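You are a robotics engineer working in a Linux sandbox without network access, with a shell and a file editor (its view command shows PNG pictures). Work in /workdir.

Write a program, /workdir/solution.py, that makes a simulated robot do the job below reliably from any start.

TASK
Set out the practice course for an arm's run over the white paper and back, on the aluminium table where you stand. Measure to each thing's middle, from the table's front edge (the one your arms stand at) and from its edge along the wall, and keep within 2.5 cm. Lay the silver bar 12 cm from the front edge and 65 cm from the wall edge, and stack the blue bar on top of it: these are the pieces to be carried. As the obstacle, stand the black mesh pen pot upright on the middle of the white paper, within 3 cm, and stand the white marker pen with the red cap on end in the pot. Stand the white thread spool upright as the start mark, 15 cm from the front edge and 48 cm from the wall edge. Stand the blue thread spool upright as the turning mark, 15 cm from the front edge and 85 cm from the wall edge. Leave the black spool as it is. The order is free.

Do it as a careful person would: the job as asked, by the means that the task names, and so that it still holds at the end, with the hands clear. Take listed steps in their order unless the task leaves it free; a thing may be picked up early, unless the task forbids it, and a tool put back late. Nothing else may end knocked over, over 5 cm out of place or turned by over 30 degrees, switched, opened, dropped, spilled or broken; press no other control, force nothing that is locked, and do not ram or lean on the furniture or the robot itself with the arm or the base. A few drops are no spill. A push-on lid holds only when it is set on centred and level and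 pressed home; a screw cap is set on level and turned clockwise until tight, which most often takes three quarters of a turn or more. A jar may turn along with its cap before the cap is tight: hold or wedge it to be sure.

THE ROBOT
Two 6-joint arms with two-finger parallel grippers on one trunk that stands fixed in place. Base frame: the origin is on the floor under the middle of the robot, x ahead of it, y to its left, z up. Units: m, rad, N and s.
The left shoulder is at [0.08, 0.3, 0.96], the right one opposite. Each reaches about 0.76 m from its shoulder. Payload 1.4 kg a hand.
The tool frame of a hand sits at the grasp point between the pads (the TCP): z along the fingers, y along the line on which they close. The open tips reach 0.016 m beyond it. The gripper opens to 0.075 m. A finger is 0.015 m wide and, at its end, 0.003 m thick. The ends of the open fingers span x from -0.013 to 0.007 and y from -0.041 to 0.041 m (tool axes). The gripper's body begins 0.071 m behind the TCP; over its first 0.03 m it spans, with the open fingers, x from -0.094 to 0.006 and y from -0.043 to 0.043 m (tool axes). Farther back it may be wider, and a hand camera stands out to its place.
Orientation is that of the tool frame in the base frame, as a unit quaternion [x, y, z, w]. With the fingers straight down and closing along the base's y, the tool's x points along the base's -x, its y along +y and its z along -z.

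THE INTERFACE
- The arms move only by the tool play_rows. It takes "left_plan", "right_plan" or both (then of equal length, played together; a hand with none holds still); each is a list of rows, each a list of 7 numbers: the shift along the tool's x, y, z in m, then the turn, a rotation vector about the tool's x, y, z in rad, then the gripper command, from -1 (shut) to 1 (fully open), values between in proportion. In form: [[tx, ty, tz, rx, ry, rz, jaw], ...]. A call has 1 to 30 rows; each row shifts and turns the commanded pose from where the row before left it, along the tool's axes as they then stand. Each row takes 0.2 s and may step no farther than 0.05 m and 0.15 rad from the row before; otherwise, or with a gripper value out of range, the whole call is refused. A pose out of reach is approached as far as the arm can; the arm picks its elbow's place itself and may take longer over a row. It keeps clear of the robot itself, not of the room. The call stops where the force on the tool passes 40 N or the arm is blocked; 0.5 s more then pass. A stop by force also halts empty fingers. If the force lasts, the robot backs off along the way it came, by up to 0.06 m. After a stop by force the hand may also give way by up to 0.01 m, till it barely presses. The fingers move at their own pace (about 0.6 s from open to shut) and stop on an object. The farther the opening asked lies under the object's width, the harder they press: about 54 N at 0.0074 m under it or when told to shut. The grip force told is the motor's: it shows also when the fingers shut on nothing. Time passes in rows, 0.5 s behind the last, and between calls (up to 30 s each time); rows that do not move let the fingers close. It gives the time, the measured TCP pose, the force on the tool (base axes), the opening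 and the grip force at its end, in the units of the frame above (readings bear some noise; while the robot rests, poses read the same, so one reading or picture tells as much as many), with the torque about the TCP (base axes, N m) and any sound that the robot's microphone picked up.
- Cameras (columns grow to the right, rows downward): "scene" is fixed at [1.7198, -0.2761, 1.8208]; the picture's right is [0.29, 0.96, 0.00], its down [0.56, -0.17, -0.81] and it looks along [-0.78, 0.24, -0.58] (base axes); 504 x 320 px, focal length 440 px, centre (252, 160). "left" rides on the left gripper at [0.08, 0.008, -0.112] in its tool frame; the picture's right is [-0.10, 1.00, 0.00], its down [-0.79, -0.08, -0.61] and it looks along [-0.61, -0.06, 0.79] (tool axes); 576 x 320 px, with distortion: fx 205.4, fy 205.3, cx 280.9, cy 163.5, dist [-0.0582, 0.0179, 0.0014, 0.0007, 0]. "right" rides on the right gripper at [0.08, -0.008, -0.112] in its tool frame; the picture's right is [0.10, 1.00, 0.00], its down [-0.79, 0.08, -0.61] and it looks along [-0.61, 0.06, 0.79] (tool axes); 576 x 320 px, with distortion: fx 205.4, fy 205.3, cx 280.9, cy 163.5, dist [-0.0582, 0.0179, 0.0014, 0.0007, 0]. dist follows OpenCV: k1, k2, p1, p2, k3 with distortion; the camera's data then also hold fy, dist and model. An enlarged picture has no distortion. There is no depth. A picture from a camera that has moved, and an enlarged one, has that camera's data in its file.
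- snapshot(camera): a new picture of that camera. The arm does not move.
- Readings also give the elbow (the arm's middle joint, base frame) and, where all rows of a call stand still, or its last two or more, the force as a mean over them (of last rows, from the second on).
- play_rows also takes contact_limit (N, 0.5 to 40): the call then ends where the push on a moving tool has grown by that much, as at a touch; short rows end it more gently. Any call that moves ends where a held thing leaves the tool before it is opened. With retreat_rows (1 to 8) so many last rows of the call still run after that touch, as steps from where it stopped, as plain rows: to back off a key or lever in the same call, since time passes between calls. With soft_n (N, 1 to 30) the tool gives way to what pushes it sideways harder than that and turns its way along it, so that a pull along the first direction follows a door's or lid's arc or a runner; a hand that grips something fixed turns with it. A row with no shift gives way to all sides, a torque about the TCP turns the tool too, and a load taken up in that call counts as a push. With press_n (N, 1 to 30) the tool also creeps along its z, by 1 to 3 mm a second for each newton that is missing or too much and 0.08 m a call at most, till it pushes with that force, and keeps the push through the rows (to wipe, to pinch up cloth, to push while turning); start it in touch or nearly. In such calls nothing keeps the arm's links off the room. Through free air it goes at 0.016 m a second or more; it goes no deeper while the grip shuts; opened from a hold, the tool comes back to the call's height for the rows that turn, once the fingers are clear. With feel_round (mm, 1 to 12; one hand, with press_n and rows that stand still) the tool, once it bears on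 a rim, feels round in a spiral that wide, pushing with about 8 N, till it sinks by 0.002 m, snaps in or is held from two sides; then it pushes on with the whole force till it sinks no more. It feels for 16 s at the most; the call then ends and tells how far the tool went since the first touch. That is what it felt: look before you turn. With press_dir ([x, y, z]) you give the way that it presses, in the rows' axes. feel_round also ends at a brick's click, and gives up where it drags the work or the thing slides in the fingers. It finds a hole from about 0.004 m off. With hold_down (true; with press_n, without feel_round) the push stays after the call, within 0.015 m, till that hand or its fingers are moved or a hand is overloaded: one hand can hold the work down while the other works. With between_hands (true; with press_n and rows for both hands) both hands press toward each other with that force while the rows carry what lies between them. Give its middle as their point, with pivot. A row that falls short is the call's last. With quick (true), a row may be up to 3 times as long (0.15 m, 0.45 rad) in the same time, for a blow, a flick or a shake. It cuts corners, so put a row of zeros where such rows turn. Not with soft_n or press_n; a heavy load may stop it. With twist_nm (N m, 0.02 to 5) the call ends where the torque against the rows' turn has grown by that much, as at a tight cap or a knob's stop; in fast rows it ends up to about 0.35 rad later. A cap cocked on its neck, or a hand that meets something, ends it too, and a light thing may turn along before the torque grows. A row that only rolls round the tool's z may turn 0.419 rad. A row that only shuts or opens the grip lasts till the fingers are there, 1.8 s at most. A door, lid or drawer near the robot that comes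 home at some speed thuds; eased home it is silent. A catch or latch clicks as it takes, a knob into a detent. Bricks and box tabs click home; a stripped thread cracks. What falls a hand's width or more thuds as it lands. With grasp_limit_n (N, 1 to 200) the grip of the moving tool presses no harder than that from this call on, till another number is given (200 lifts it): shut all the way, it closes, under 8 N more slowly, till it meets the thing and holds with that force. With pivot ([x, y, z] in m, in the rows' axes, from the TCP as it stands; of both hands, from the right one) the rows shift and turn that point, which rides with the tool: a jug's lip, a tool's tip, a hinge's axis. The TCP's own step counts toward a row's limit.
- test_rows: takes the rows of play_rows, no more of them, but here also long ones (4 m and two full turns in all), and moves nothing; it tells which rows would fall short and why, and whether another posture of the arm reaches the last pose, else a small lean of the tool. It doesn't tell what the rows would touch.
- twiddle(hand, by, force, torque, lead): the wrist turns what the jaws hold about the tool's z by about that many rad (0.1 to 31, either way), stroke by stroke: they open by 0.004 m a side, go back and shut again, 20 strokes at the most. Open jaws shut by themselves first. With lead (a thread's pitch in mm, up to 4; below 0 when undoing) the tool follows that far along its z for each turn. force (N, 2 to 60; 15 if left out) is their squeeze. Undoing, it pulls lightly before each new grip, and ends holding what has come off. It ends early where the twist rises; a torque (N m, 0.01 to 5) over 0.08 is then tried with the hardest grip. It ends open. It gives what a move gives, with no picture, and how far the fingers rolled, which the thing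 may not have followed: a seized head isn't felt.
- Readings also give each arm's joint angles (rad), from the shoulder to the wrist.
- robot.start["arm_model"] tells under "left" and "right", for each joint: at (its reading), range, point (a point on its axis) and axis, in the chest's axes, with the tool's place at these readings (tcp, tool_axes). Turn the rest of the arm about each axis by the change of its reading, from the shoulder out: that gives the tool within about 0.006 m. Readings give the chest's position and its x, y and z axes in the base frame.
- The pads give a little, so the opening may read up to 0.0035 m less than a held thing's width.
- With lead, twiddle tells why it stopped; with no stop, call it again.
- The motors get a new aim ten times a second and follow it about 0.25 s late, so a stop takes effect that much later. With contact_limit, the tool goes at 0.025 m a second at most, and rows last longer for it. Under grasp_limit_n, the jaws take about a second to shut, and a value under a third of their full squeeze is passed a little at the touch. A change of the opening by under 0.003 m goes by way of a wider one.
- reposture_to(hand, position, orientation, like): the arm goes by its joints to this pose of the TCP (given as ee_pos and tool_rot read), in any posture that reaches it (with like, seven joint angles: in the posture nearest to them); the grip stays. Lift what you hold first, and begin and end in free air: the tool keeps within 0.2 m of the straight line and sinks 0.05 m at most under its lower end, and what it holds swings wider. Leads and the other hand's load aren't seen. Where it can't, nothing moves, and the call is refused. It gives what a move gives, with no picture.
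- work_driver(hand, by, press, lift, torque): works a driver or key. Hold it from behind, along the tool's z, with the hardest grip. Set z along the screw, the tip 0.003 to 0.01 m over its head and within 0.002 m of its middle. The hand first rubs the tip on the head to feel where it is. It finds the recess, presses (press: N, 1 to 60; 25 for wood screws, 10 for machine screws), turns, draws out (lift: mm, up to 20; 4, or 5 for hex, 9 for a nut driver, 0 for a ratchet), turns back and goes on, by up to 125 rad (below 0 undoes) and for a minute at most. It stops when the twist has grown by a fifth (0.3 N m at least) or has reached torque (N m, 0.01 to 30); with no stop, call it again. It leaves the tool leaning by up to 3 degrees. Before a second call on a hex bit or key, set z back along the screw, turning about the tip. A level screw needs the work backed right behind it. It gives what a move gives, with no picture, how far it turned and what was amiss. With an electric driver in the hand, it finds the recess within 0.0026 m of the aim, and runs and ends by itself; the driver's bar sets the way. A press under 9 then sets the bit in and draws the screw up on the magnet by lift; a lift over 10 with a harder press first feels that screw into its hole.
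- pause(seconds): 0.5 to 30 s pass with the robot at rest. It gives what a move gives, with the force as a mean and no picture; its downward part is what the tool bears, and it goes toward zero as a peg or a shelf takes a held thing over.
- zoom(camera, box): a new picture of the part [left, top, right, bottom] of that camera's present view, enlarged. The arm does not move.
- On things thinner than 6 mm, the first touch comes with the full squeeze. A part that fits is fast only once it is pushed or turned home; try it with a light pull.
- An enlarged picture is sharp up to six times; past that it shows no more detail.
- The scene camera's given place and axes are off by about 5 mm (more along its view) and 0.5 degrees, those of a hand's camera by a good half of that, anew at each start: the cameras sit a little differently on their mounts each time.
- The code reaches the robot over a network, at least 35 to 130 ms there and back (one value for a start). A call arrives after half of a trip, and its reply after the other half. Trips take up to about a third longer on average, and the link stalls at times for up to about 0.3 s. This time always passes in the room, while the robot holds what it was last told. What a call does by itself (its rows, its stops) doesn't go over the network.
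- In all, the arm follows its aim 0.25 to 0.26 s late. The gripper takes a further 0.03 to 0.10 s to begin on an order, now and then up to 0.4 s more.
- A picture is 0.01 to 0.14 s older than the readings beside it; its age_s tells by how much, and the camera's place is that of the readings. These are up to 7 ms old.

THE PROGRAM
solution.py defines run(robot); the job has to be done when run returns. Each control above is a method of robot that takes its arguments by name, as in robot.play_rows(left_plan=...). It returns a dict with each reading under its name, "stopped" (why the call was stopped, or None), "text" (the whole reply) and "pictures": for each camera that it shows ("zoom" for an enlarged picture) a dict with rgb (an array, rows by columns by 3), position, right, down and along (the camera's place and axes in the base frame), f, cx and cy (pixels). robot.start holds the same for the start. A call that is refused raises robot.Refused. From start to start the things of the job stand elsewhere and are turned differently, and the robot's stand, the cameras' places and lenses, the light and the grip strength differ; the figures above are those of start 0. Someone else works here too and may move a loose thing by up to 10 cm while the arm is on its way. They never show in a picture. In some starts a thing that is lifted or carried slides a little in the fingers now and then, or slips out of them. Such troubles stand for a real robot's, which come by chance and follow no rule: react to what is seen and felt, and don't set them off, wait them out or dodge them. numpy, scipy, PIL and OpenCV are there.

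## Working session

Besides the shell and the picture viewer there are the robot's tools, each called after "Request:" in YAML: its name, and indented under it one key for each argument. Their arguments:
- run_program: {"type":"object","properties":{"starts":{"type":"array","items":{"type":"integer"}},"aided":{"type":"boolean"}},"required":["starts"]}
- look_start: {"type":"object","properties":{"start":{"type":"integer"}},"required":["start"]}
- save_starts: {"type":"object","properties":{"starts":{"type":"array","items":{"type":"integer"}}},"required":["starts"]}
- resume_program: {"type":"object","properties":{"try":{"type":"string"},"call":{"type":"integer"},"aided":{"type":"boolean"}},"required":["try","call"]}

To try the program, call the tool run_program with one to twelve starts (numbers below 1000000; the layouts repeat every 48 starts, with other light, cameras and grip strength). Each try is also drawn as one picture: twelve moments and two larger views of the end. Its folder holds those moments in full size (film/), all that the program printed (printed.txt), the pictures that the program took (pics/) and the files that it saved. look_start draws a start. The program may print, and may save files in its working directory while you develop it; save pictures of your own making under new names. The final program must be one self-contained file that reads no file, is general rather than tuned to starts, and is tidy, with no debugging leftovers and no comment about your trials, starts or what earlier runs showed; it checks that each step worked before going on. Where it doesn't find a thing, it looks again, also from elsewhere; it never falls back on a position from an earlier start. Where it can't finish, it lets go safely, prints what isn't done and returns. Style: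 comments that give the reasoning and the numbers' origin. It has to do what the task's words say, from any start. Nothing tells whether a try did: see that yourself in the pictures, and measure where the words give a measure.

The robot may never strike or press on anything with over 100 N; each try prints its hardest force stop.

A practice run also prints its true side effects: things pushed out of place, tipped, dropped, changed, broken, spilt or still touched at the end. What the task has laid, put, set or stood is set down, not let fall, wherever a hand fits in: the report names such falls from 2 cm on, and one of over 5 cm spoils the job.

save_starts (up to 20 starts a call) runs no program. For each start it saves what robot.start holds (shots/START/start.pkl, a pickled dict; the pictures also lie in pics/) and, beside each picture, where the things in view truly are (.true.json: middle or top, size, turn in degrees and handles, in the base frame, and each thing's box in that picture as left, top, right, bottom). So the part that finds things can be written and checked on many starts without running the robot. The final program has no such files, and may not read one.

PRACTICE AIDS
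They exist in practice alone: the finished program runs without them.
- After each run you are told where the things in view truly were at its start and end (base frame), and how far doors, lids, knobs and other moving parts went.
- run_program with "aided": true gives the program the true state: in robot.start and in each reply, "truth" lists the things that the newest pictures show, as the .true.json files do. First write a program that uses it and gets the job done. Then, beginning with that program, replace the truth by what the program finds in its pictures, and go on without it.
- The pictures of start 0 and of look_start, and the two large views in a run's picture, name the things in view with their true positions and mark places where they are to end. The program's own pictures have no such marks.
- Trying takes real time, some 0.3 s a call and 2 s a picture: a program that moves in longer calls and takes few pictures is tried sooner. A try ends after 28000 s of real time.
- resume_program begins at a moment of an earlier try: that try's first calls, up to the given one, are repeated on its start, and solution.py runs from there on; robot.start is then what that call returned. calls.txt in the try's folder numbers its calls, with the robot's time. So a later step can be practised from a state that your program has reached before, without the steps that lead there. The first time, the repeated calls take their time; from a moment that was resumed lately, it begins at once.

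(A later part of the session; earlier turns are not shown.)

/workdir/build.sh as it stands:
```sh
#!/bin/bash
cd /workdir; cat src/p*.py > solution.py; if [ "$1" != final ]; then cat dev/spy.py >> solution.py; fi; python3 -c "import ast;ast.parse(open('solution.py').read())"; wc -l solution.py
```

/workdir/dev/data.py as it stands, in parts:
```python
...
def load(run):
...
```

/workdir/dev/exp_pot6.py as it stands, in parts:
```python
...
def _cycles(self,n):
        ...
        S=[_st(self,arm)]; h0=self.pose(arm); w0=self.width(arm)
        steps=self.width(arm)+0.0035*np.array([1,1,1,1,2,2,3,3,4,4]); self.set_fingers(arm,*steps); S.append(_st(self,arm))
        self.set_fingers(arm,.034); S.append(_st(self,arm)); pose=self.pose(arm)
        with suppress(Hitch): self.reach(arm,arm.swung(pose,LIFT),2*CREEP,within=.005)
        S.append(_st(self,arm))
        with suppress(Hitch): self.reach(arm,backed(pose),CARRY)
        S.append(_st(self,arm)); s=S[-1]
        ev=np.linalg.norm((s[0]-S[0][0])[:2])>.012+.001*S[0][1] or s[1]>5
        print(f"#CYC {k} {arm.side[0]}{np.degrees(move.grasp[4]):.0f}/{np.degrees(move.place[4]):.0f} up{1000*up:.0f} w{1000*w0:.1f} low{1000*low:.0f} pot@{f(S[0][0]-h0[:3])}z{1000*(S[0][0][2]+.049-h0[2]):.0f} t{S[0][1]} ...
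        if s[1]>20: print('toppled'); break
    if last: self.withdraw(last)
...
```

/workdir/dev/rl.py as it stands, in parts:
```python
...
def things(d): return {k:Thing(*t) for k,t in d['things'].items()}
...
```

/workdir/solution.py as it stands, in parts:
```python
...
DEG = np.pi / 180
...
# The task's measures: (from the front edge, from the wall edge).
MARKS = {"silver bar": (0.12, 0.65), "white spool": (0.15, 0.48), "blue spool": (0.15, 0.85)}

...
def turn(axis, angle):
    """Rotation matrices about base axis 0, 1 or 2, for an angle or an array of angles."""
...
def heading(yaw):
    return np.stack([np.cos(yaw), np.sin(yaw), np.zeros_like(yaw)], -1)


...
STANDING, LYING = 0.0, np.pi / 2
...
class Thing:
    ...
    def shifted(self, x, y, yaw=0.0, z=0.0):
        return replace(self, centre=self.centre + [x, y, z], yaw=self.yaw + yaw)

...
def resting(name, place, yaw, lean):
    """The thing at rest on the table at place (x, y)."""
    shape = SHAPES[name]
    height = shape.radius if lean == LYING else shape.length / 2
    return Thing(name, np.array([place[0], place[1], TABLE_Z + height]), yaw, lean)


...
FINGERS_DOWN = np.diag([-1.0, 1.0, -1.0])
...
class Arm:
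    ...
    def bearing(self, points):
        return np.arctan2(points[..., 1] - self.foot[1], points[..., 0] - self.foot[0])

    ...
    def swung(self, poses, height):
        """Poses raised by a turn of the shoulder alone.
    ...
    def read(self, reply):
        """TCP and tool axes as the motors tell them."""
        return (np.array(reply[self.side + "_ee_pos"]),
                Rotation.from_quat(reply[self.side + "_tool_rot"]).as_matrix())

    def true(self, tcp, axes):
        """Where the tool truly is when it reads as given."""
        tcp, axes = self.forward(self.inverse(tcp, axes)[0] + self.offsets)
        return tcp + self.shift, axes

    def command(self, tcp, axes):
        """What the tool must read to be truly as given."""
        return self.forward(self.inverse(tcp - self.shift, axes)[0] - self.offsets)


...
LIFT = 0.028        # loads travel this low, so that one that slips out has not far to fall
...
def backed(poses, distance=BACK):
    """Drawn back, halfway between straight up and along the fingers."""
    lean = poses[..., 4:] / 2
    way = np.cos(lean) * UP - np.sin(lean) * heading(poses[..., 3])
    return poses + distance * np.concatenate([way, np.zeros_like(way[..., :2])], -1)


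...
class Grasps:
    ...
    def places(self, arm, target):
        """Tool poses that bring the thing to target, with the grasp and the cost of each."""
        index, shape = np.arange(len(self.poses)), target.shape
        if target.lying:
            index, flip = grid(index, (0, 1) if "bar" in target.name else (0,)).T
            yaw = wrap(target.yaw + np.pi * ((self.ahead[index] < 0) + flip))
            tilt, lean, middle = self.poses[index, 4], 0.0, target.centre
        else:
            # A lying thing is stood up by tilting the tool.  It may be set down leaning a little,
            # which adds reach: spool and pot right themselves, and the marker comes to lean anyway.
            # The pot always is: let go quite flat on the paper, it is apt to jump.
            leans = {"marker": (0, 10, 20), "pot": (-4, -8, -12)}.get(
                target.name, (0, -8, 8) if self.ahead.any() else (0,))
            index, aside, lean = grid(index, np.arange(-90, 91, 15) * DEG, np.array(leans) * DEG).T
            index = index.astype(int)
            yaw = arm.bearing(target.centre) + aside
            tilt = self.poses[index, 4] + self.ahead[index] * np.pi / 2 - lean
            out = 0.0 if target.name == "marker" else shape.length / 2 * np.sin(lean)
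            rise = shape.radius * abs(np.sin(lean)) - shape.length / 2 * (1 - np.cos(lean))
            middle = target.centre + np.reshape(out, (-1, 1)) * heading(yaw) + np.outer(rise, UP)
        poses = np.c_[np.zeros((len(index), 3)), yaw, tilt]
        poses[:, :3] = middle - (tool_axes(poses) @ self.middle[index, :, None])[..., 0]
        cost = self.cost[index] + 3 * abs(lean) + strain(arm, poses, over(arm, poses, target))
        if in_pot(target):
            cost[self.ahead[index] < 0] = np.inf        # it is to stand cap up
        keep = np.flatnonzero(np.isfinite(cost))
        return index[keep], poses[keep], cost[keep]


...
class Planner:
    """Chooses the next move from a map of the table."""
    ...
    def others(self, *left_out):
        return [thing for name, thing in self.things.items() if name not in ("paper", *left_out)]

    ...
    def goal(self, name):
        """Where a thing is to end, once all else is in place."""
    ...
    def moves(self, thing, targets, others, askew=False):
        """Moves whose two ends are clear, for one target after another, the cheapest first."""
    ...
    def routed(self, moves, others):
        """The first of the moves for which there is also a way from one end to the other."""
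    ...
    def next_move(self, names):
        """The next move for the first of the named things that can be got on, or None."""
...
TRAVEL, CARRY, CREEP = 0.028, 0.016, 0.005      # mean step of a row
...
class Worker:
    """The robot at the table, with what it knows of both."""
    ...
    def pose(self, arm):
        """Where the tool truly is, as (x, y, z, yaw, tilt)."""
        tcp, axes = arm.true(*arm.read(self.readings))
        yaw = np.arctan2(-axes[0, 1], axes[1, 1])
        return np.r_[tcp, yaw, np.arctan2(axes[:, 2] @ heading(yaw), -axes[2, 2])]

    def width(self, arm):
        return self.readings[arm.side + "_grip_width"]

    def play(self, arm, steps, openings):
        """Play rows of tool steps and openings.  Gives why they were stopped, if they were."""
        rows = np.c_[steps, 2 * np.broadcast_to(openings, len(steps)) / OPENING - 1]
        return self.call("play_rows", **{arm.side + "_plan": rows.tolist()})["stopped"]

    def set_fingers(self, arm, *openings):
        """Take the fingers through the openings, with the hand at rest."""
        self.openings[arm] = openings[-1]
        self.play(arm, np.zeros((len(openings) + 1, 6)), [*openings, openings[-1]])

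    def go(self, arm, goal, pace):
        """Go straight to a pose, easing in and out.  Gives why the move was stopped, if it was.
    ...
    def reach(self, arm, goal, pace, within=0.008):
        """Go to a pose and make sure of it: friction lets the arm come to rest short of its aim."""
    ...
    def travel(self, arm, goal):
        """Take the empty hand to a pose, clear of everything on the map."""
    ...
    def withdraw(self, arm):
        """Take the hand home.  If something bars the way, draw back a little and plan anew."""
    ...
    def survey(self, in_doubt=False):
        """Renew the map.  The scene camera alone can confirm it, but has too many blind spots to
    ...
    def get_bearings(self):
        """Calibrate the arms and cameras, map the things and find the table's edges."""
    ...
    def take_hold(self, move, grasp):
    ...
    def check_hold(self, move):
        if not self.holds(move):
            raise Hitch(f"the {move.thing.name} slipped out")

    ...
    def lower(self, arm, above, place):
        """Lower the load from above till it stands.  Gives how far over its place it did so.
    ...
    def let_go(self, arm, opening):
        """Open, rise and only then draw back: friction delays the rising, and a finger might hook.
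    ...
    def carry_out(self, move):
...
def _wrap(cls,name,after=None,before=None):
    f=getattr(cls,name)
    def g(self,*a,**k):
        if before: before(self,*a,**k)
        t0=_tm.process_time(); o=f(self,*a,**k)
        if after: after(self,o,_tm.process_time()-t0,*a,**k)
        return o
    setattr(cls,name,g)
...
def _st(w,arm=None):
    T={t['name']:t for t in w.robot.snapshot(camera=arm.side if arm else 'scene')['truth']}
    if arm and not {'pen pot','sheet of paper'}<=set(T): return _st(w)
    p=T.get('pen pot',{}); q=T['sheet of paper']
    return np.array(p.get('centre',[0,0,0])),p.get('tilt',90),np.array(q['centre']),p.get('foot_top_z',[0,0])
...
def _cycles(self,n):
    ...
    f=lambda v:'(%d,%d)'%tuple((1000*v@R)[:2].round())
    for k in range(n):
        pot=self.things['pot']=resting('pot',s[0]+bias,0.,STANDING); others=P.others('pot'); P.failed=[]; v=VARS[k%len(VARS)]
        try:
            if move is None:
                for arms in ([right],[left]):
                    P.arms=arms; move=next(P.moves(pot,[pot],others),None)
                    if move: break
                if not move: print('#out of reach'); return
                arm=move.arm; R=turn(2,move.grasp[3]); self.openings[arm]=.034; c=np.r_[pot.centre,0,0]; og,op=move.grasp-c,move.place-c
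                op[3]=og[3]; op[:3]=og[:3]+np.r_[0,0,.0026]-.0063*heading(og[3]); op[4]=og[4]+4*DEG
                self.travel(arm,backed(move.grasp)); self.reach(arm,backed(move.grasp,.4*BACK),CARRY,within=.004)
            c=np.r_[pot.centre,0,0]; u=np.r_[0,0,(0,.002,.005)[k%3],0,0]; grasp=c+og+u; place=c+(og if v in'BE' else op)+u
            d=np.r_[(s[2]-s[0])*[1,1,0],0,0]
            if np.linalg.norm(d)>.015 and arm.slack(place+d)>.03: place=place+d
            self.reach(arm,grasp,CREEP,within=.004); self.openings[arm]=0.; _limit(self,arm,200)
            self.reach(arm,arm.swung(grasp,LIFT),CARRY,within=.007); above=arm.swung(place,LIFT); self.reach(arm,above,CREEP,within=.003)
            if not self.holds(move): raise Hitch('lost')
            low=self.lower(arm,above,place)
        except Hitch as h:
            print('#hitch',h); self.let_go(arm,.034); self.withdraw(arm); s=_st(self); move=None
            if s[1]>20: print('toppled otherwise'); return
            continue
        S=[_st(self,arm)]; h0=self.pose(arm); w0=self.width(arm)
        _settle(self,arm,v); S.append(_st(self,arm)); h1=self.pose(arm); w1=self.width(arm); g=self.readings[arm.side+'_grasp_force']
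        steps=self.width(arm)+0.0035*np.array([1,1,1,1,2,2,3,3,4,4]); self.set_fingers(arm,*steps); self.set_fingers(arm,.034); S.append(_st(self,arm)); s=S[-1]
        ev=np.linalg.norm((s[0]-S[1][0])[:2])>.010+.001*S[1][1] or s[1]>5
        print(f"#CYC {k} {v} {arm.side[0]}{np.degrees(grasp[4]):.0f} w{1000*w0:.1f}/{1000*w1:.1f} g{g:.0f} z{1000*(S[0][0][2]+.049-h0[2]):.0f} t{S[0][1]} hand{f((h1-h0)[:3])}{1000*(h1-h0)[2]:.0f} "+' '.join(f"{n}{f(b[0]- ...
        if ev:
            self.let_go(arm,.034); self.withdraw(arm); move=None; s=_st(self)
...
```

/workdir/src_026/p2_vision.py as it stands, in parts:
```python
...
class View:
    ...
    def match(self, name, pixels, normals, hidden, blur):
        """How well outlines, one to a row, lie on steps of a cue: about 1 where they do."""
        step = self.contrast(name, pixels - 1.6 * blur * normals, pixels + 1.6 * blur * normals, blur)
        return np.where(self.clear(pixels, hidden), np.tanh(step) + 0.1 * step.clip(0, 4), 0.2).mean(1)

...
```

```bash
cd /workdir; grep -n "" runs/028_start295/dbg.txt | awk '/MOVE.* pot\(/{f=1} f' | cut -c1-200 | head -70
```

```text
45:#84 MOVE 1s left pot(0.259,0.858) -> pot(0.361,0.645) tilt 55/59 way 1 h3
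46:  #85 l go [ 0.546 -0.021  1.064] y-33 t55 err(ahead,side,up)[-2.6  3.3  7.6] [0.5 0.5] F[-0.1  1.9  0.5] w34.6 g0  
47:  #86 l go [ 0.546 -0.021  1.064] y-33 t55 err(ahead,side,up)[ 0.1 -0.8  1.2] [ 0.1 -0. ] F[-5.9  4.5 -3.4] w34.6 g0  
48:  #87 l go [ 0.564 -0.06   1.013] y-39 t55 err(ahead,side,up)[-1.9 -0.5 -2.4] [ 0.1 -0.7] F[-6.8  4.2 -2.5] w34.6 g0  
49:  #96 aim corr [-1.4 -1.7  0. ] 0.0
50:  #97 l go [ 0.579 -0.075  0.973] y-39 t55 err(ahead,side,up)[ 0.4 -2.   3.3] [-0.5  0.5] F[-4.2  2.5  1.3] w34.6 g0  
51:  #98 l go [ 0.589 -0.084  0.946] y-39 t55 err(ahead,side,up)[ 1.9 -1.2 -0.7] [-0.4  0.1] F[-7.8  5.7 -1.3] w34.6 g0  
52:  #99 l fingers 0.000 -> w6.5 grip 56.5 z0.9468 F[0.4 0.4 0.9]
53:  #100 l go [ 0.589 -0.084  0.974] y-39 t58 err(ahead,side,up)[ -0.8  -0.7 -24.3] [-0.2 -2.7] F[11.7 -8.5 -0.1] w6.5 g57  
54:  #101 l go [ 0.589 -0.084  0.974] y-39 t58 err(ahead,side,up)[-3.3 -0.  -3.5] [-0.1 -1.1] F[ 12.2 -10.    1. ] w6.5 g57  
55:  #102 l go [0.675 0.14  0.977] y-18 t62 err(ahead,side,up)[-3.7 -2.8 -1.8] [ 0.1 -0.2] F[ 3.  -1.4 -1.6] w6.5 g58  
56:  #103 l go [0.675 0.14  0.977] y-18 t62 err(ahead,side,up)[-0.4 -0.9  6.2] [0.2 0.7] F[-3.6  0.4 -2.7] w6.5 g58  
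57:  #104 l go [0.675 0.14  0.977] y-18 t62 err(ahead,side,up)[0.7 0.7 7.4] [-0.1  0.7] F[-6.4  1.5 -2.3] w6.5 g57  
58:  #105 l go [0.675 0.14  0.977] y-18 t62 err(ahead,side,up)[1.1 0.7 3.9] [-0.1  0.5] F[-0.5 -0.7  0.1] w6.4 g57  
59:  #106 l go [0.675 0.14  0.977] y-18 t62 err(ahead,side,up)[0.2 1.4 0.7] [0.  0.1] F[-4.4 -0.6 -0.6] w6.4 g57  
60:  #115 l go [0.675 0.14  0.967] y-18 t61 err(ahead,side,up)[0.1 0.3 1.5] [0.1 0.2] F[-1.8  0.3 -0.5] w6.4 g57  
61:  #116 l go [0.675 0.14  0.959] y-18 t60 err(ahead,side,up)[-0.1 -0.3 -3.5] [-0.  -0.3] F[-2.1  1.1  0.3] w6.4 g57  
62:  #117 l go [0.675 0.14  0.945] y-18 t59 err(ahead,side,up)[ 0.3 -0.4  1.6] [-0.   0.1] F[-12.2   3.5  -1.4] w6.4 g57  
63:  #118 l go [0.675 0.14  0.937] y-18 t58 err(ahead,side,up)[ 3.1 -0.1 10.2] [-0.   1.5] F[-4.5  2.   0.8] w6.4 g57  
64:  #119 l go [0.678 0.138 0.954] y-18 t60 err(ahead,side,up)[ 0.   0.3 -6. ] [ 0.1 -0.6] F[-4.   1.6 -1. ] w6.4 g57  
65:  #119 LOWERED -1.5
66:  #120 l fingers 0.020 -> w20.4 grip 0.0 z0.9479 F[ 0.2 -0.6  0.3]
67:  #121 l fingers 0.034 -> w34.2 grip 0.1 z0.9479 F[ 0.   0.  -0.5]
68:  #122 l go [0.678 0.139 0.976] y-18 t62 err(ahead,side,up)[  0.7  -0.  -12.1] [ 0.  -0.9] F[ 7.4 -1.1 -0.9] w34.2 g0  
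69:  #123 l go [0.678 0.139 0.976] y-18 t62 err(ahead,side,up)[ 0.2  0.2 -3.1] [ 0.1 -0.2] F[-0.6  0.1 -1.6] w34.2 g0  
70:  #124 l go [0.642 0.15  1.013] y-18 t59 err(ahead,side,up)[ 2.3 -1.   8.4] [0.1 1.5] F[ 0.7 -1.   0.4] w34.2 g0  
71:  #125 l go [0.642 0.15  1.013] y-18 t59 err(ahead,side,up)[-2.  -0.5  2.7] [ 0.  -0.2] F[-1.6  0.5 -2.4] w34.2 g0  
72:  #126 l go [0.597 0.173 1.042] y-11 t43 err(ahead,side,up)[-0.8 -0.2  4.6] [-0.6  0.3] F[-13.    3.5  -7. ] w34.2 g0  
73:  #127 l go [0.168 0.468 1.03 ] y57 t15 err(ahead,side,up)[-4.   0.2  0.3] [0.7 0.4] F[ 0.  -1.7 -1.6] w34.2 g0  
74:  #128 l fingers 0.075 -> w74.2 grip 0.0 z1.0302 F[ 0.4 -1.5 -1.2]
75:#136 MAP 0s paper(0.362,0.646) black s(0.290,0.249) blue sp(0.165,1.069) blue ba(0.321,0.463,155) marker(0.189,0.421,146) white s(0.109,0.839) pot(0.365,0.641) silver (0.121,0.652,179) 
76:  #137 r go [ 0.242 -0.363  1.074] y-45 t16 err(ahead,side,up)[ 0.6 -0.2 -1.2] [ 0. -0.] F[-3.8 -0.5 -6.2] w33.8 g0  
77:  #138 r go [0.627 0.031 1.062] y19 t70 err(ahead,side,up)[-1.  -3.8  3.5] [-0.5 -0.1] F[-5.1 -4.  -0.7] w33.8 g0  
78:  #139 r go [0.65  0.052 1.011] y23 t70 err(ahead,side,up)[-1.8  2.7 -2.7] [ 0.2 -0.4] F[-11.6  -7.6  -2.6] w33.8 g0  
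79:  #140 r go [0.673 0.062 0.975] y23 t70 err(ahead,side,up)[2.4 3.  7.2] [-0.1  1. ] F[-9.7 -5.5 -0.9] w33.8 g0  
80:  #141 r go [0.673 0.062 0.975] y23 t70 err(ahead,side,up)[ 1.3  0.3 -2.5] [0. 0.] F[2.5 2.4 1.2] w33.8 g0  
81:  #142 r go [0.689 0.069 0.95 ] y23 t70 err(ahead,side,up)[-0.4 -0.6  3.6] [-0.1  0.4] F[-7.1 -3.1 -0.8] w33.8 g0  
82:  #144 r go [0.689 0.069 0.978] y23 t72 err(ahead,side,up)[ -0.7  -0.6 -24.1] [ 0.  -2.2] F[ 3.3  1.4 -2.2] w5.6 g57  
83:  #145 r go [0.689 0.069 0.978] y23 t72 err(ahead,side,up)[ -2.4  -1.2 -12.5] [ 0.  -2.1] F[14.3  9.6 -0.1] w5.6 g57  
84:  #146 r go [0.689 0.069 0.978] y23 t72 err(ahead,side,up)[-0.7 -1.3  3.9] [ 0.2 -0.1] F[-4.6 -3.5 -2.6] w5.6 g57  
85:  #147 r go [0.683 0.066 0.981] y23 t76 err(ahead,side,up)[ 1.2 -1.4 -3.6] [-0.4 -0.5] F[ 9.3  4.6 -0.2] w5.6 g57  
86:  #148 r go [0.683 0.066 0.981] y23 t76 err(ahead,side,up)[-0.7 -1.2 -1.7] [-0.1  0.1] F[ 1.   0.5 -1. ] w5.6 g57  
87:  #149 r go [0.683 0.066 0.969] y23 t75 err(ahead,side,up)[-1.   0.5 12.8] [0.1 1.1] F[10.   5.7 -0.2] w5.6 g57  
88:  #150 r go [0.682 0.066 0.972] y23 t76 err(ahead,side,up)[0.3 0.2 9.8] [0.  0.8] F[-4.  -2.9 -0.7] w5.6 g57  
89:  #151 r go [0.682 0.067 0.972] y23 t76 err(ahead,side,up)[0.5 0.3 1.6] [0.1 0.2] F[-4.7 -3.9 -0.5] w5.6 g57  
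90:  #152 r go [0.683 0.066 0.963] y23 t75 err(ahead,side,up)[ 0.1 -0.7 -1.9] [ 0.  -0.1] F[ 1.7  0.6 -1.3] w5.6 g57  
91:  #153 r go [0.683 0.066 0.951] y23 t74 err(ahead,side,up)[-0.4  0.8  3.1] [0.1 0.2] F[-11.5  -6.    0.2] w5.6 g57  
92:  #154 r go [0.683 0.066 0.944] y23 t73 err(ahead,side,up)[ 1.7  1.3 10. ] [0.1 1.2] F[-5.6 -2.6  0.4] w5.6 g57  
93:  #155 r go [0.684 0.068 0.962] y23 t75 err(ahead,side,up)[ 0.2 -0.3 -7.6] [ 0.  -0.5] F[-7.8 -4.9 -0.1] w5.6 g57  
94:  #155 LOWERED 1.7
95:  #157 r go [0.694 0.071 0.95 ] y23 t74 err(ahead,side,up)[1.1 0.5 4.9] [-0.1  0.8] F[-14.2 -10.6  -0.5] w6.4 g7  
96:  #158 r fingers 0.020 -> w19.7 grip 0.0 z0.9558 F[1.8 0.5 0.5]
97:  #159 r fingers 0.034 -> w34.0 grip 0.0 z0.9557 F[2.1 1.1 0.5]
98:#CYC 0 A r70 w5.6/6.4 g7 z-3 t6 hand(11,0)-0 settle(11,2)t7top9p(7,-1) open(1,-2)t0top0p(-1,-2) sink1
99:  #160 r go [0.703 0.076 0.952] y23 t70 err(ahead,side,up)[-2.9  1.  -4.6] [0.  0.4] F[-2.8 -1.7  0.8] w34.0 g0  
100:  #161 r go [0.703 0.076 0.952] y23 t70 err(ahead,side,up)[-5.  -0.5  1. ] [-0.1  0.1] F[-2.3 -0.8  0.4] w34.0 g0  
101:  #162 r go [0.703 0.076 0.952] y23 t70 err(ahead,side,up)[-4.4 -0.6  3.1] [-0.1  0.5] F[-1.2 -0.1  0.3] w34.0 g0  
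102:  #163 r go [0.703 0.076 0.952] y23 t70 err(ahead,side,up)[-5.2 -0.9 -0.1] [-0.1  0. ] F[ 0.5  0.8 -0.3] w34.0 g0  
103:  #165 r go [0.703 0.076 0.98 ] y23 t72 err(ahead,side,up)[-11.2  -1.9 -22.4] [ 0.1 -3.8] F[ 0.6  0.1 -2.8] w4.9 g57  
104:  #166 r go [0.703 0.076 0.98 ] y23 t72 err(ahead,side,up)[ -6.8  -1.5 -16.2] [ 0.1 -2. ] F[ 0.5  0.2 -2.6] w4.8 g56  
105:  #167 r go [0.703 0.076 0.98 ] y23 t72 err(ahead,side,up)[ -7.7  -1.6 -28.9] [-0.1 -3.1] F[ 2.1  1.9 -1.3] w4.8 g57  
106:  #168 r go [0.703 0.076 0.98 ] y23 t72 err(ahead,side,up)[-3.4 -1.2 19.3] [-0.1  2.5] F[-3.3 -1.3 -4.4] w4.8 g57  
107:#hitch the right arm stays 0.020 m off its aim
108:  #169 r fingers 0.019 -> w18.6 grip 0.0 z1.0171 F[-4.7 -1.6 -3.4]
109:  #170 r fingers 0.034 -> w34.0 grip 0.1 z1.0186 F[-3.4 -1.6 -3.2]
110:  #171 r go [0.699 0.073 1.047] y23 t79 err(ahead,side,up)[-0.6 -0.3 10.5] [0.5 1.5] F[-4.  -1.5 -3. ] w34.0 g0  
111:  #172 r go [0.699 0.073 1.047] y23 t79 err(ahead,side,up)[-0.3 -1.2 -1.9] [ 0.1 -0.4] F[1.7 0.7 0.1] w34.0 g0  
112:  #173 r go [0.658 0.056 1.077] y23 t77 err(ahead,side,up)[ 11.4  -0.3 -14.5] [-0.7 -4.5] F[ 2.2  1.8 -1.2] w34.0 g0  
113:  #174 r go [0.658 0.056 1.077] y23 t77 err(ahead,side,up)[2.1 1.9 5.3] [-0.7 -4.3] F[ 3.1  2.6 -0.5] w34.0 g0  
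114:  #175 r go [ 0.168 -0.468  1.03 ] y-57 t15 err(ahead,side,up)[299.1 148.6 -69.8] [12.7  5.5] F[-4.4  2.6 -2.4] w34.0 g0 stopped in row 27 (right hand): the arm was blocked (forearm on someth 
```

```bash
cd /workdir; grep -n -B7 -A1 "#hitch" runs/028_start293/dbg.txt | cut -c1-190 | head -44;  grep -n -B5 -A1 "blocked" runs/028_start296/dbg.txt | cut -c1-190 | head -20
```

```text
103-  #150 LOWERED 1.7
104-  #152 r go [0.654 0.046 0.947] y27 t60 err(ahead,side,up)[-1.  -0.7  4.3] [-0.   0.3] F[-8.4 -6.  -1.5] w5.3 g6  
105-  #153 r fingers 0.019 -> w19.5 grip 0.0 z0.9526 F[2.4 2.  0.2]
106-  #154 r fingers 0.034 -> w33.5 grip 0.0 z0.9522 F[-4.3 -2.1 -0.2]
107-#CYC 0 A r55 w4.5/5.3 g6 z-1 t5 hand(9,1)-0 settle(10,0)t6top8p(3,1) open(7,2)t0top0p(-14,23) sink1
108-  #155 r go [0.662 0.058 0.948] y27 t55 err(ahead,side,up)[ 9.6 -2.8 46.4] [-0.2  7.6] F[-2.8 -2.7  3.3] w33.5 g0  
109-  #156 r go [0.662 0.058 0.948] y27 t55 err(ahead,side,up)[ -9.2  -6.6 -36.9] [-0.4 -3.9] F[ 9.5  7.3 -1.5] w33.5 g0 stopped in row 6 (right hand): the force on the tool passed its limit
110:#hitch the right arm was stopped: stopped in row 6 (right hand): the force on the tool passed its limit at 40 N (the readings are from after the stop); the commanded pose is now the meas
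111-  #157 r fingers 0.034 -> w33.5 grip 0.1 z0.9176 F[9.  5.7 0.4]
--
183-  #229 r go [0.617 0.095 0.951] y28 t55 err(ahead,side,up)[ 0.4 -2.8 -1.4] [ 0.  -0.1] F[ 0.3 -0.7 -1.4] w34.5 g0  
184-  #231 r go [0.617 0.095 0.979] y28 t57 err(ahead,side,up)[ -3.   -0.4 -26.6] [ 0.1 -3.1] F[6.6 3.8 0.4] w4.7 g53  
185-  #232 r go [0.617 0.095 0.979] y28 t57 err(ahead,side,up)[-1.9 -0.  -5.8] [ 0. -1.] F[-1.2 -2.  -4. ] w4.7 g53  
186-  #233 r go [0.617 0.095 0.979] y28 t57 err(ahead,side,up)[-0.1  0.3  4.1] [0.1 0.5] F[-2.2 -1.7 -3. ] w4.7 g52  
187-  #234 r go [0.617 0.095 0.979] y28 t57 err(ahead,side,up)[0.2 0.3 7. ] [0.  0.7] F[ 3.1  2.5 -1.1] w4.7 g53  
188-  #235 r go [0.617 0.095 0.979] y28 t57 err(ahead,side,up)[0.2 0.2 8.9] [-0.2  0.7] F[-11.3  -9.8  -4.8] w4.7 g53  
189-  #236 r go [0.617 0.095 0.979] y28 t57 err(ahead,side,up)[ -0.8  -0.4 -12.8] [-0.1 -1. ] F[6.1 5.  0.7] w4.7 g54  
190:#hitch the right arm stays 0.013 m off its aim
191-  #237 r fingers 0.019 -> w19.0 grip 0.1 z0.9733 F[1.2 1.5 0.1]
--
255-  #301 LOWERED -2.7
256-  #303 r go [0.653 0.058 0.947] y22 t60 err(ahead,side,up)[-1.  -0.1  4.9] [-0.2  0.1] F[-1.2 -0.9 -0.5] w5.0 g6  
257-  #304 r fingers 0.019 -> w19.5 grip 0.1 z0.9529 F[-10.1  -7.2  -1.2]
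258-  #305 r fingers 0.034 -> w34.5 grip 0.0 z0.9531 F[-4.1 -2.8  0.7]
259-#CYC 8 A r55 w4.4/5.0 g6 z-0 t5 hand(11,1)1 settle(12,2)t6top9p(0,0) open(8,-2)t0top0p(0,-2) sink1
260-  #306 r go [0.665 0.061 0.946] y22 t55 err(ahead,side,up)[ 2.3  3.8 39.4] [0.2 6.6] F[-9.5 -5.6  1. ] w34.5 g0  
261-  #307 r go [0.665 0.061 0.946] y22 t55 err(ahead,side,up)[-10.    1.5 -33.6] [ 0.3 -2.2] F[10.3  7.   0.2] w34.5 g0 stopped in row 6 (right hand): the force on the tool passed its limit
262:#hitch the right arm was stopped: stopped in row 6 (right hand): the force on the tool passed its limit at 40 N (the readings are from after the stop); the commanded pose is now the meas
263-  #308 r fingers 0.034 -> w34.5 grip 0.0 z0.9114 F[ 6.7  4.1 -0.9]
141-  #210 r go [0.696 0.075 0.978] y24 t72 err(ahead,side,up)[-5.5 -1.8 -5.6] [ 0.2 -1.5] F[-0.1 -0.1 -2.7] w5.5 g60  
142-  #211 r go [0.696 0.075 0.978] y24 t72 err(ahead,side,up)[-1.9 -2.  -5.4] [-0.1 -0.3] F[ 0.7 -0.3 -2.2] w5.5 g60  
143-  #212 r go [0.663 0.057 0.981] y24 t76 err(ahead,side,up)[29.5  1.2 -1.3] [-0.4 -4.6] F[-6.1 -4.8 -4.8] w5.5 g60  
144-  #213 r go [0.663 0.057 0.981] y24 t76 err(ahead,side,up)[29.5  1.3 -1.3] [-0.4 -4.6] F[-6.3 -4.8 -5.5] w5.2 g60  
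145-  #214 r go [0.663 0.057 0.981] y24 t76 err(ahead,side,up)[29.5  1.3 -1.3] [-0.3 -4.6] F[-7.4 -5.  -5.3] w5.2 g60  
146:  #215 r go [0.663 0.057 0.981] y24 t76 err(ahead,side,up)[27.   0.7 -9. ] [-0.4 -6.1] F[-2.2 -1.5 -1.8] w5.2 g60 stopped in row 7 (right hand): the arm was blocked; the commanded pose 
147:#hitch the right arm was stopped: stopped in row 7 (right hand): the arm was blocked; the commanded pose is now the measured one
148-  #216 r fingers 0.019 -> w19.8 grip 0.0 z0.9717 F[-4.6 -3.  -2.5]
```

```bash
cd /workdir; cat > dev/t44.py <<'EOF'
"""large errors after go calls; elbow bend at each"""
import re,glob,sys,pickle,numpy as np
R=re.compile(r'\s*#(\d+) (\w) go \[\s*(\S+)\s+(\S+)\s+(\S+?)\s*\] y(\S+) t(\S+) err\(ahead,side,up\)\[\s*(\S+)\s+(\S+)\s+(\S+?)\s*\] \[\s*(\S+)\s+(\S+?)\s*\]')
n=0; bends=[]
for run in sorted(sum([glob.glob('runs/%s_*'%a) for a in sys.argv[1:]],[])):
    try: L={x[0]:x for x in pickle.load(open(run+'/log.pkl','rb')) if x[1]=='play_rows'}
    except Exception: continue
    for l in open(run+'/dbg.txt'):
        m=R.match(l)
        if not m: continue
        e=np.array([float(m[k]) for k in(8,9,10,11,12)]); x=L.get(int(m[1])); n+=1
        b=x[3][{'l':'left','r':'right'}[m[2]]+'_joint angles'][3]-.2403; bends.append(b)
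        if abs(e[:2]).max()>14 or abs(e[2])>30 or abs(e[4])>4.5 or b<.1: print(run[5:],'bend %.2f'%b,l.strip()[:150])
print(n,np.percentile(bends,[0,.1,1,5]))
EOF
python3 dev/t44.py 023 024 025 026 | tail -50
```

```text
023_start116 bend 1.18 #70 l go [0.461 0.325 0.896] y45 t5 err(ahead,side,up)[ -6.8  15.2 -14. ] [-0.2 -1.8] F[-8.3 -0.3 -1.3] w50.2 g0
023_start98 bend 0.06 #357 l go [0.549 0.304 1.086] y8 t31 err(ahead,side,up)[ -5.4   2.1 -17.3] [-0.1 -0.7] F[4.1 0.7 0.2] w50.1 g0
023_start98 bend 0.04 #358 l go [0.549 0.304 1.086] y8 t31 err(ahead,side,up)[-10.4   2.4  -8.9] [ 0.1 -0.2] F[ 3.4  1.1 -0.3] w50.1 g0
023_start98 bend 0.06 #359 l go [0.549 0.304 1.086] y8 t31 err(ahead,side,up)[-10.2   1.7   1.9] [0.2 1.6] F[-2.8  0.1 -2.3] w50.1 g0
023_start98 bend 0.08 #360 l go [0.549 0.304 1.086] y8 t31 err(ahead,side,up)[ -8.8   0.8 -13. ] [ 0.  -0.5] F[1.3 0.  1.5] w50.1 g0
024_start151 bend 1.10 #464 r go [ 0.552 -0.139  0.94 ] y24 t35 err(ahead,side,up)[18.9  8.7  2.5] [1.1 3.1] F[5.2 3.2 6. ] w5.1 g57
024_start151 bend 1.20 #469 r go [ 0.565 -0.127  0.97 ] y25 t42 err(ahead,side,up)[-14.6  -6.2 -14.4] [-0.1 -1.4] F[5.7 3.1 1.2] w34.3 g0
024_start156 bend 1.38 #208 r go [ 0.28 -0.14  1.03] y20 t0 err(ahead,side,up)[-37.6 -49.7  -2.9] [-13.2   2.8] F[-2.5 -1.9 -2.6] w75.0 g0
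024_start156 bend 1.35 #209 r go [ 0.28 -0.14  1.03] y20 t0 err(ahead,side,up)[-29.9 -39.1  -3.5] [-11.    2.5] F[-2.7 -0.7 -1.2] w75.0 g0
024_start156 bend 1.31 #210 r go [ 0.28 -0.14  1.03] y20 t0 err(ahead,side,up)[-23.4 -29.9  -4.4] [-8.6  2.1] F[-4.4 -3.2 -3.9] w75.0 g0
024_start156 bend 1.30 #211 r go [ 0.28 -0.14  1.03] y20 t0 err(ahead,side,up)[-20.3 -24.   -5.3] [-7.   2.1] F[0.5 0.4 0.7] w75.0 g0
024_start163 bend 1.78 #52 l go [0.432 0.149 0.899] y0 t49 err(ahead,side,up)[57.2 -2.6 10.4] [-0.1  2.9] F[-2.   0.9 -0.2] w0.0 g42 stopped in row 13 (left hand): the held 
024_start163 bend 0.87 #299 l go [0.643 0.114 0.993] y-13 t58 err(ahead,side,up)[ -2.8  -0.6 -31.9] [-0.1 -3.9] F[-0.1  0.3 -0.8] w1.8 g60
025_start210 bend 0.84 #282 r go [0.634 0.123 0.981] y48 t71 err(ahead,side,up)[-41.4 -49.2  20.8] [-9.1  2. ] F[6.6 3.  0.2] w0.0 g45 stopped in row 13 (right hand): the he
10821 [0.0387 0.2097 0.3461 0.5137]
```

```bash
cd /workdir; cat > dev/exp_pot8.py <<'EOF'

# ======== experiment: lean the pot sideways, so that the inner finger lets it down
_ROLL=[0.]
def _go6(self, arm, goal, pace):
    start = self.pose(arm); r0=np.arcsin(arm.true(*arm.read(self.readings))[1][2,1]); r1=_ROLL[0]
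    count = int(max(np.linalg.norm((goal - start)[:3]), np.linalg.norm(np.r_[(goal - start)[3:],r1-r0]) / 3.2) / pace) + 2
    if count > 30: return self.go(arm, (start + goal) / 2, pace) or self.go(arm, goal, pace)
    shares = np.linspace(0, 1, count + 1)[1:, None]; e=shares ** 2 * (3 - 2 * shares)
    poses = start + e * (goal - start)
    axes=turn(2,poses[:,3])@turn(0,r0+e[:,0]*(r1-r0))@turn(1,-poses[:,4])@FINGERS_DOWN
    frames = [arm.read(self.readings), *zip(*arm.command(poses[:, :3], axes))]
    steps = [np.r_[(after - before) @ axes, Rotation.from_matrix(axes.T @ turned).as_rotvec()] for (before, axes), (after, turned) in zip(frames, frames[1:])]
    return self.play(arm, steps, self.openings[arm])
Worker.go=_go6; _wrap(Worker,'go',_go)
def _st(w,arm=None):
    T={t['name']:t for t in w.robot.snapshot(camera=arm.side if arm else 'scene')['truth']}
    if arm and not {'pen pot','sheet of paper'}<=set(T): return _st(w)
    p=T.get('pen pot',{}); q=T['sheet of paper']
    return np.array(p.get('centre',[0,0,0])),p.get('tilt',90),np.array(q['centre'])
def _job(self,names):
    for _ in range(6):
        move=self.planner.next_move(names)
        if not move: break
        try: self.carry_out(move)
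        except Hitch as h: print('#hitch',h)
        self.withdraw(move.arm); self.survey()
N=14
def _cycles(self,n):
    P=self.planner; left,right=self.arms; last=None; s=_st(self); bias=(self.things['pot'].centre-s[0])*[1,1,0]; home=s[2].copy()
    if s[1]>20 or np.linalg.norm(bias)>.015: print('#skip'); return
    f=lambda v:'(%d,%d)'%tuple((1000*v@R*[1,sd,1])[:2].round())
    for k in range(n):
        pot=self.things['pot']=resting('pot',s[0]+bias,0.,STANDING); others=P.others('pot'); P.failed=[]
        move=None
        for arms in ([right],[left]):
            P.arms=arms; goal=resting('pot',s[2]+bias,0.,STANDING)
            move=P.routed(P.moves(pot,[goal]+[goal.shifted(*-d*heading(arms[0].bearing(goal.centre))[:2]) for d in(.01,.025,.04)],others),others)
            if move: break
        if not move: print('#out of reach'); break
        arm=move.arm; R=turn(2,move.place[3]); up=(0,0,.004)[k%3]; u=np.r_[0,0,up,0,0]
        sd=np.sign((pot.centre-move.grasp[:3])@heading(move.grasp[3]+np.pi/2)); roll=(6,9)[k%2]*DEG; v=u-np.r_[sd*.09*np.sin(roll)*R[:,1],0,0]
        try:
            if last and last is not arm: self.withdraw(last)
            if last is not arm: self.openings[arm]=.034; self.travel(arm,backed(move.grasp))
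            last=arm; self.take_hold(move,move.grasp+u)
            self.reach(arm,arm.swung(move.grasp+u,LIFT),CARRY,within=.006); _ROLL[0]=sd*roll
            self.reach(arm,move.above+v,CREEP,within=.003); self.check_hold(move)
            low=self.lower(arm,move.above+v,move.place+v)
        except Hitch as h:
            print('#hitch',h); _ROLL[0]=0.; self.let_go(arm,.034); self.withdraw(arm); last=None; s=_st(self)
            if s[1]>20: print('toppled otherwise'); break
            continue
        S=[_st(self,arm)]; h0=self.pose(arm); w0=self.width(arm); op=.034 if k%2==0 else .04
        steps=np.repeat(np.arange(w0+.0035,op,.0035),2); self.set_fingers(arm,*steps[:2]); S.append(_st(self,arm))
        self.set_fingers(arm,*steps[2:]); S.append(_st(self,arm)); pose=self.pose(arm)
        with suppress(Hitch):
            self.reach(arm,arm.swung(pose,LIFT),2*CREEP,within=.005); _ROLL[0]=0.; self.openings[arm]=.034
        _ROLL[0]=0.; s=S[-1]
        if s[1]>0: S.append(_st(self,arm)); s=S[-1]
        ev=np.linalg.norm((s[0]-S[0][0])[:2])>.010+.001*S[0][1] or s[1]>5
        print(f"#CYC {k} R{roll/DEG:.0f} {arm.side[0]}{np.degrees(move.grasp[4]):.0f}/{np.degrees(move.place[4]):.0f} w{1000*w0:.1f} low{1000*low:.0f} z{1000*(S[0][0][2]+.049-h0[2]):.0f} t{S[0][1]} sink{1000*(pose-h0)[2]:.0f} "+' '.join(f"{n}{f(b[0]-a[0])}t{b[1]}p{f(b[2]-a[2])}" for n,a,b in zip(('first','open','rise'),S,S[1:]))+(' KICK' if ev else ''))
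        if s[1]>20: print('toppled'); break
        if ev: self.reach(arm,backed(pose),CARRY); self.withdraw(arm); last=None
    if last: self.reach(last,backed(self.pose(last),.04),CARRY); self.withdraw(last)
def _work(self):
    self.get_bearings(); self.planner=Planner(self.arms,self.table,self.things)
    _job(self,['silver bar','pot'])
    _cycles(self,N)
Worker.work=_work; _W['m']=None
_peek=lambda *a:None
EOF
./build.sh; sed -i 's/"pot": (-4, -8, -12)/"pot": (0, -4, -8, -12)/' solution.py; grep -c '"pot": (0, -4' solution.py; cat dev/exp_pot8.py >> solution.py; python3 -c "import ast;ast.parse(open('solution.py').read())"
```

```text
1858 solution.py
1
```

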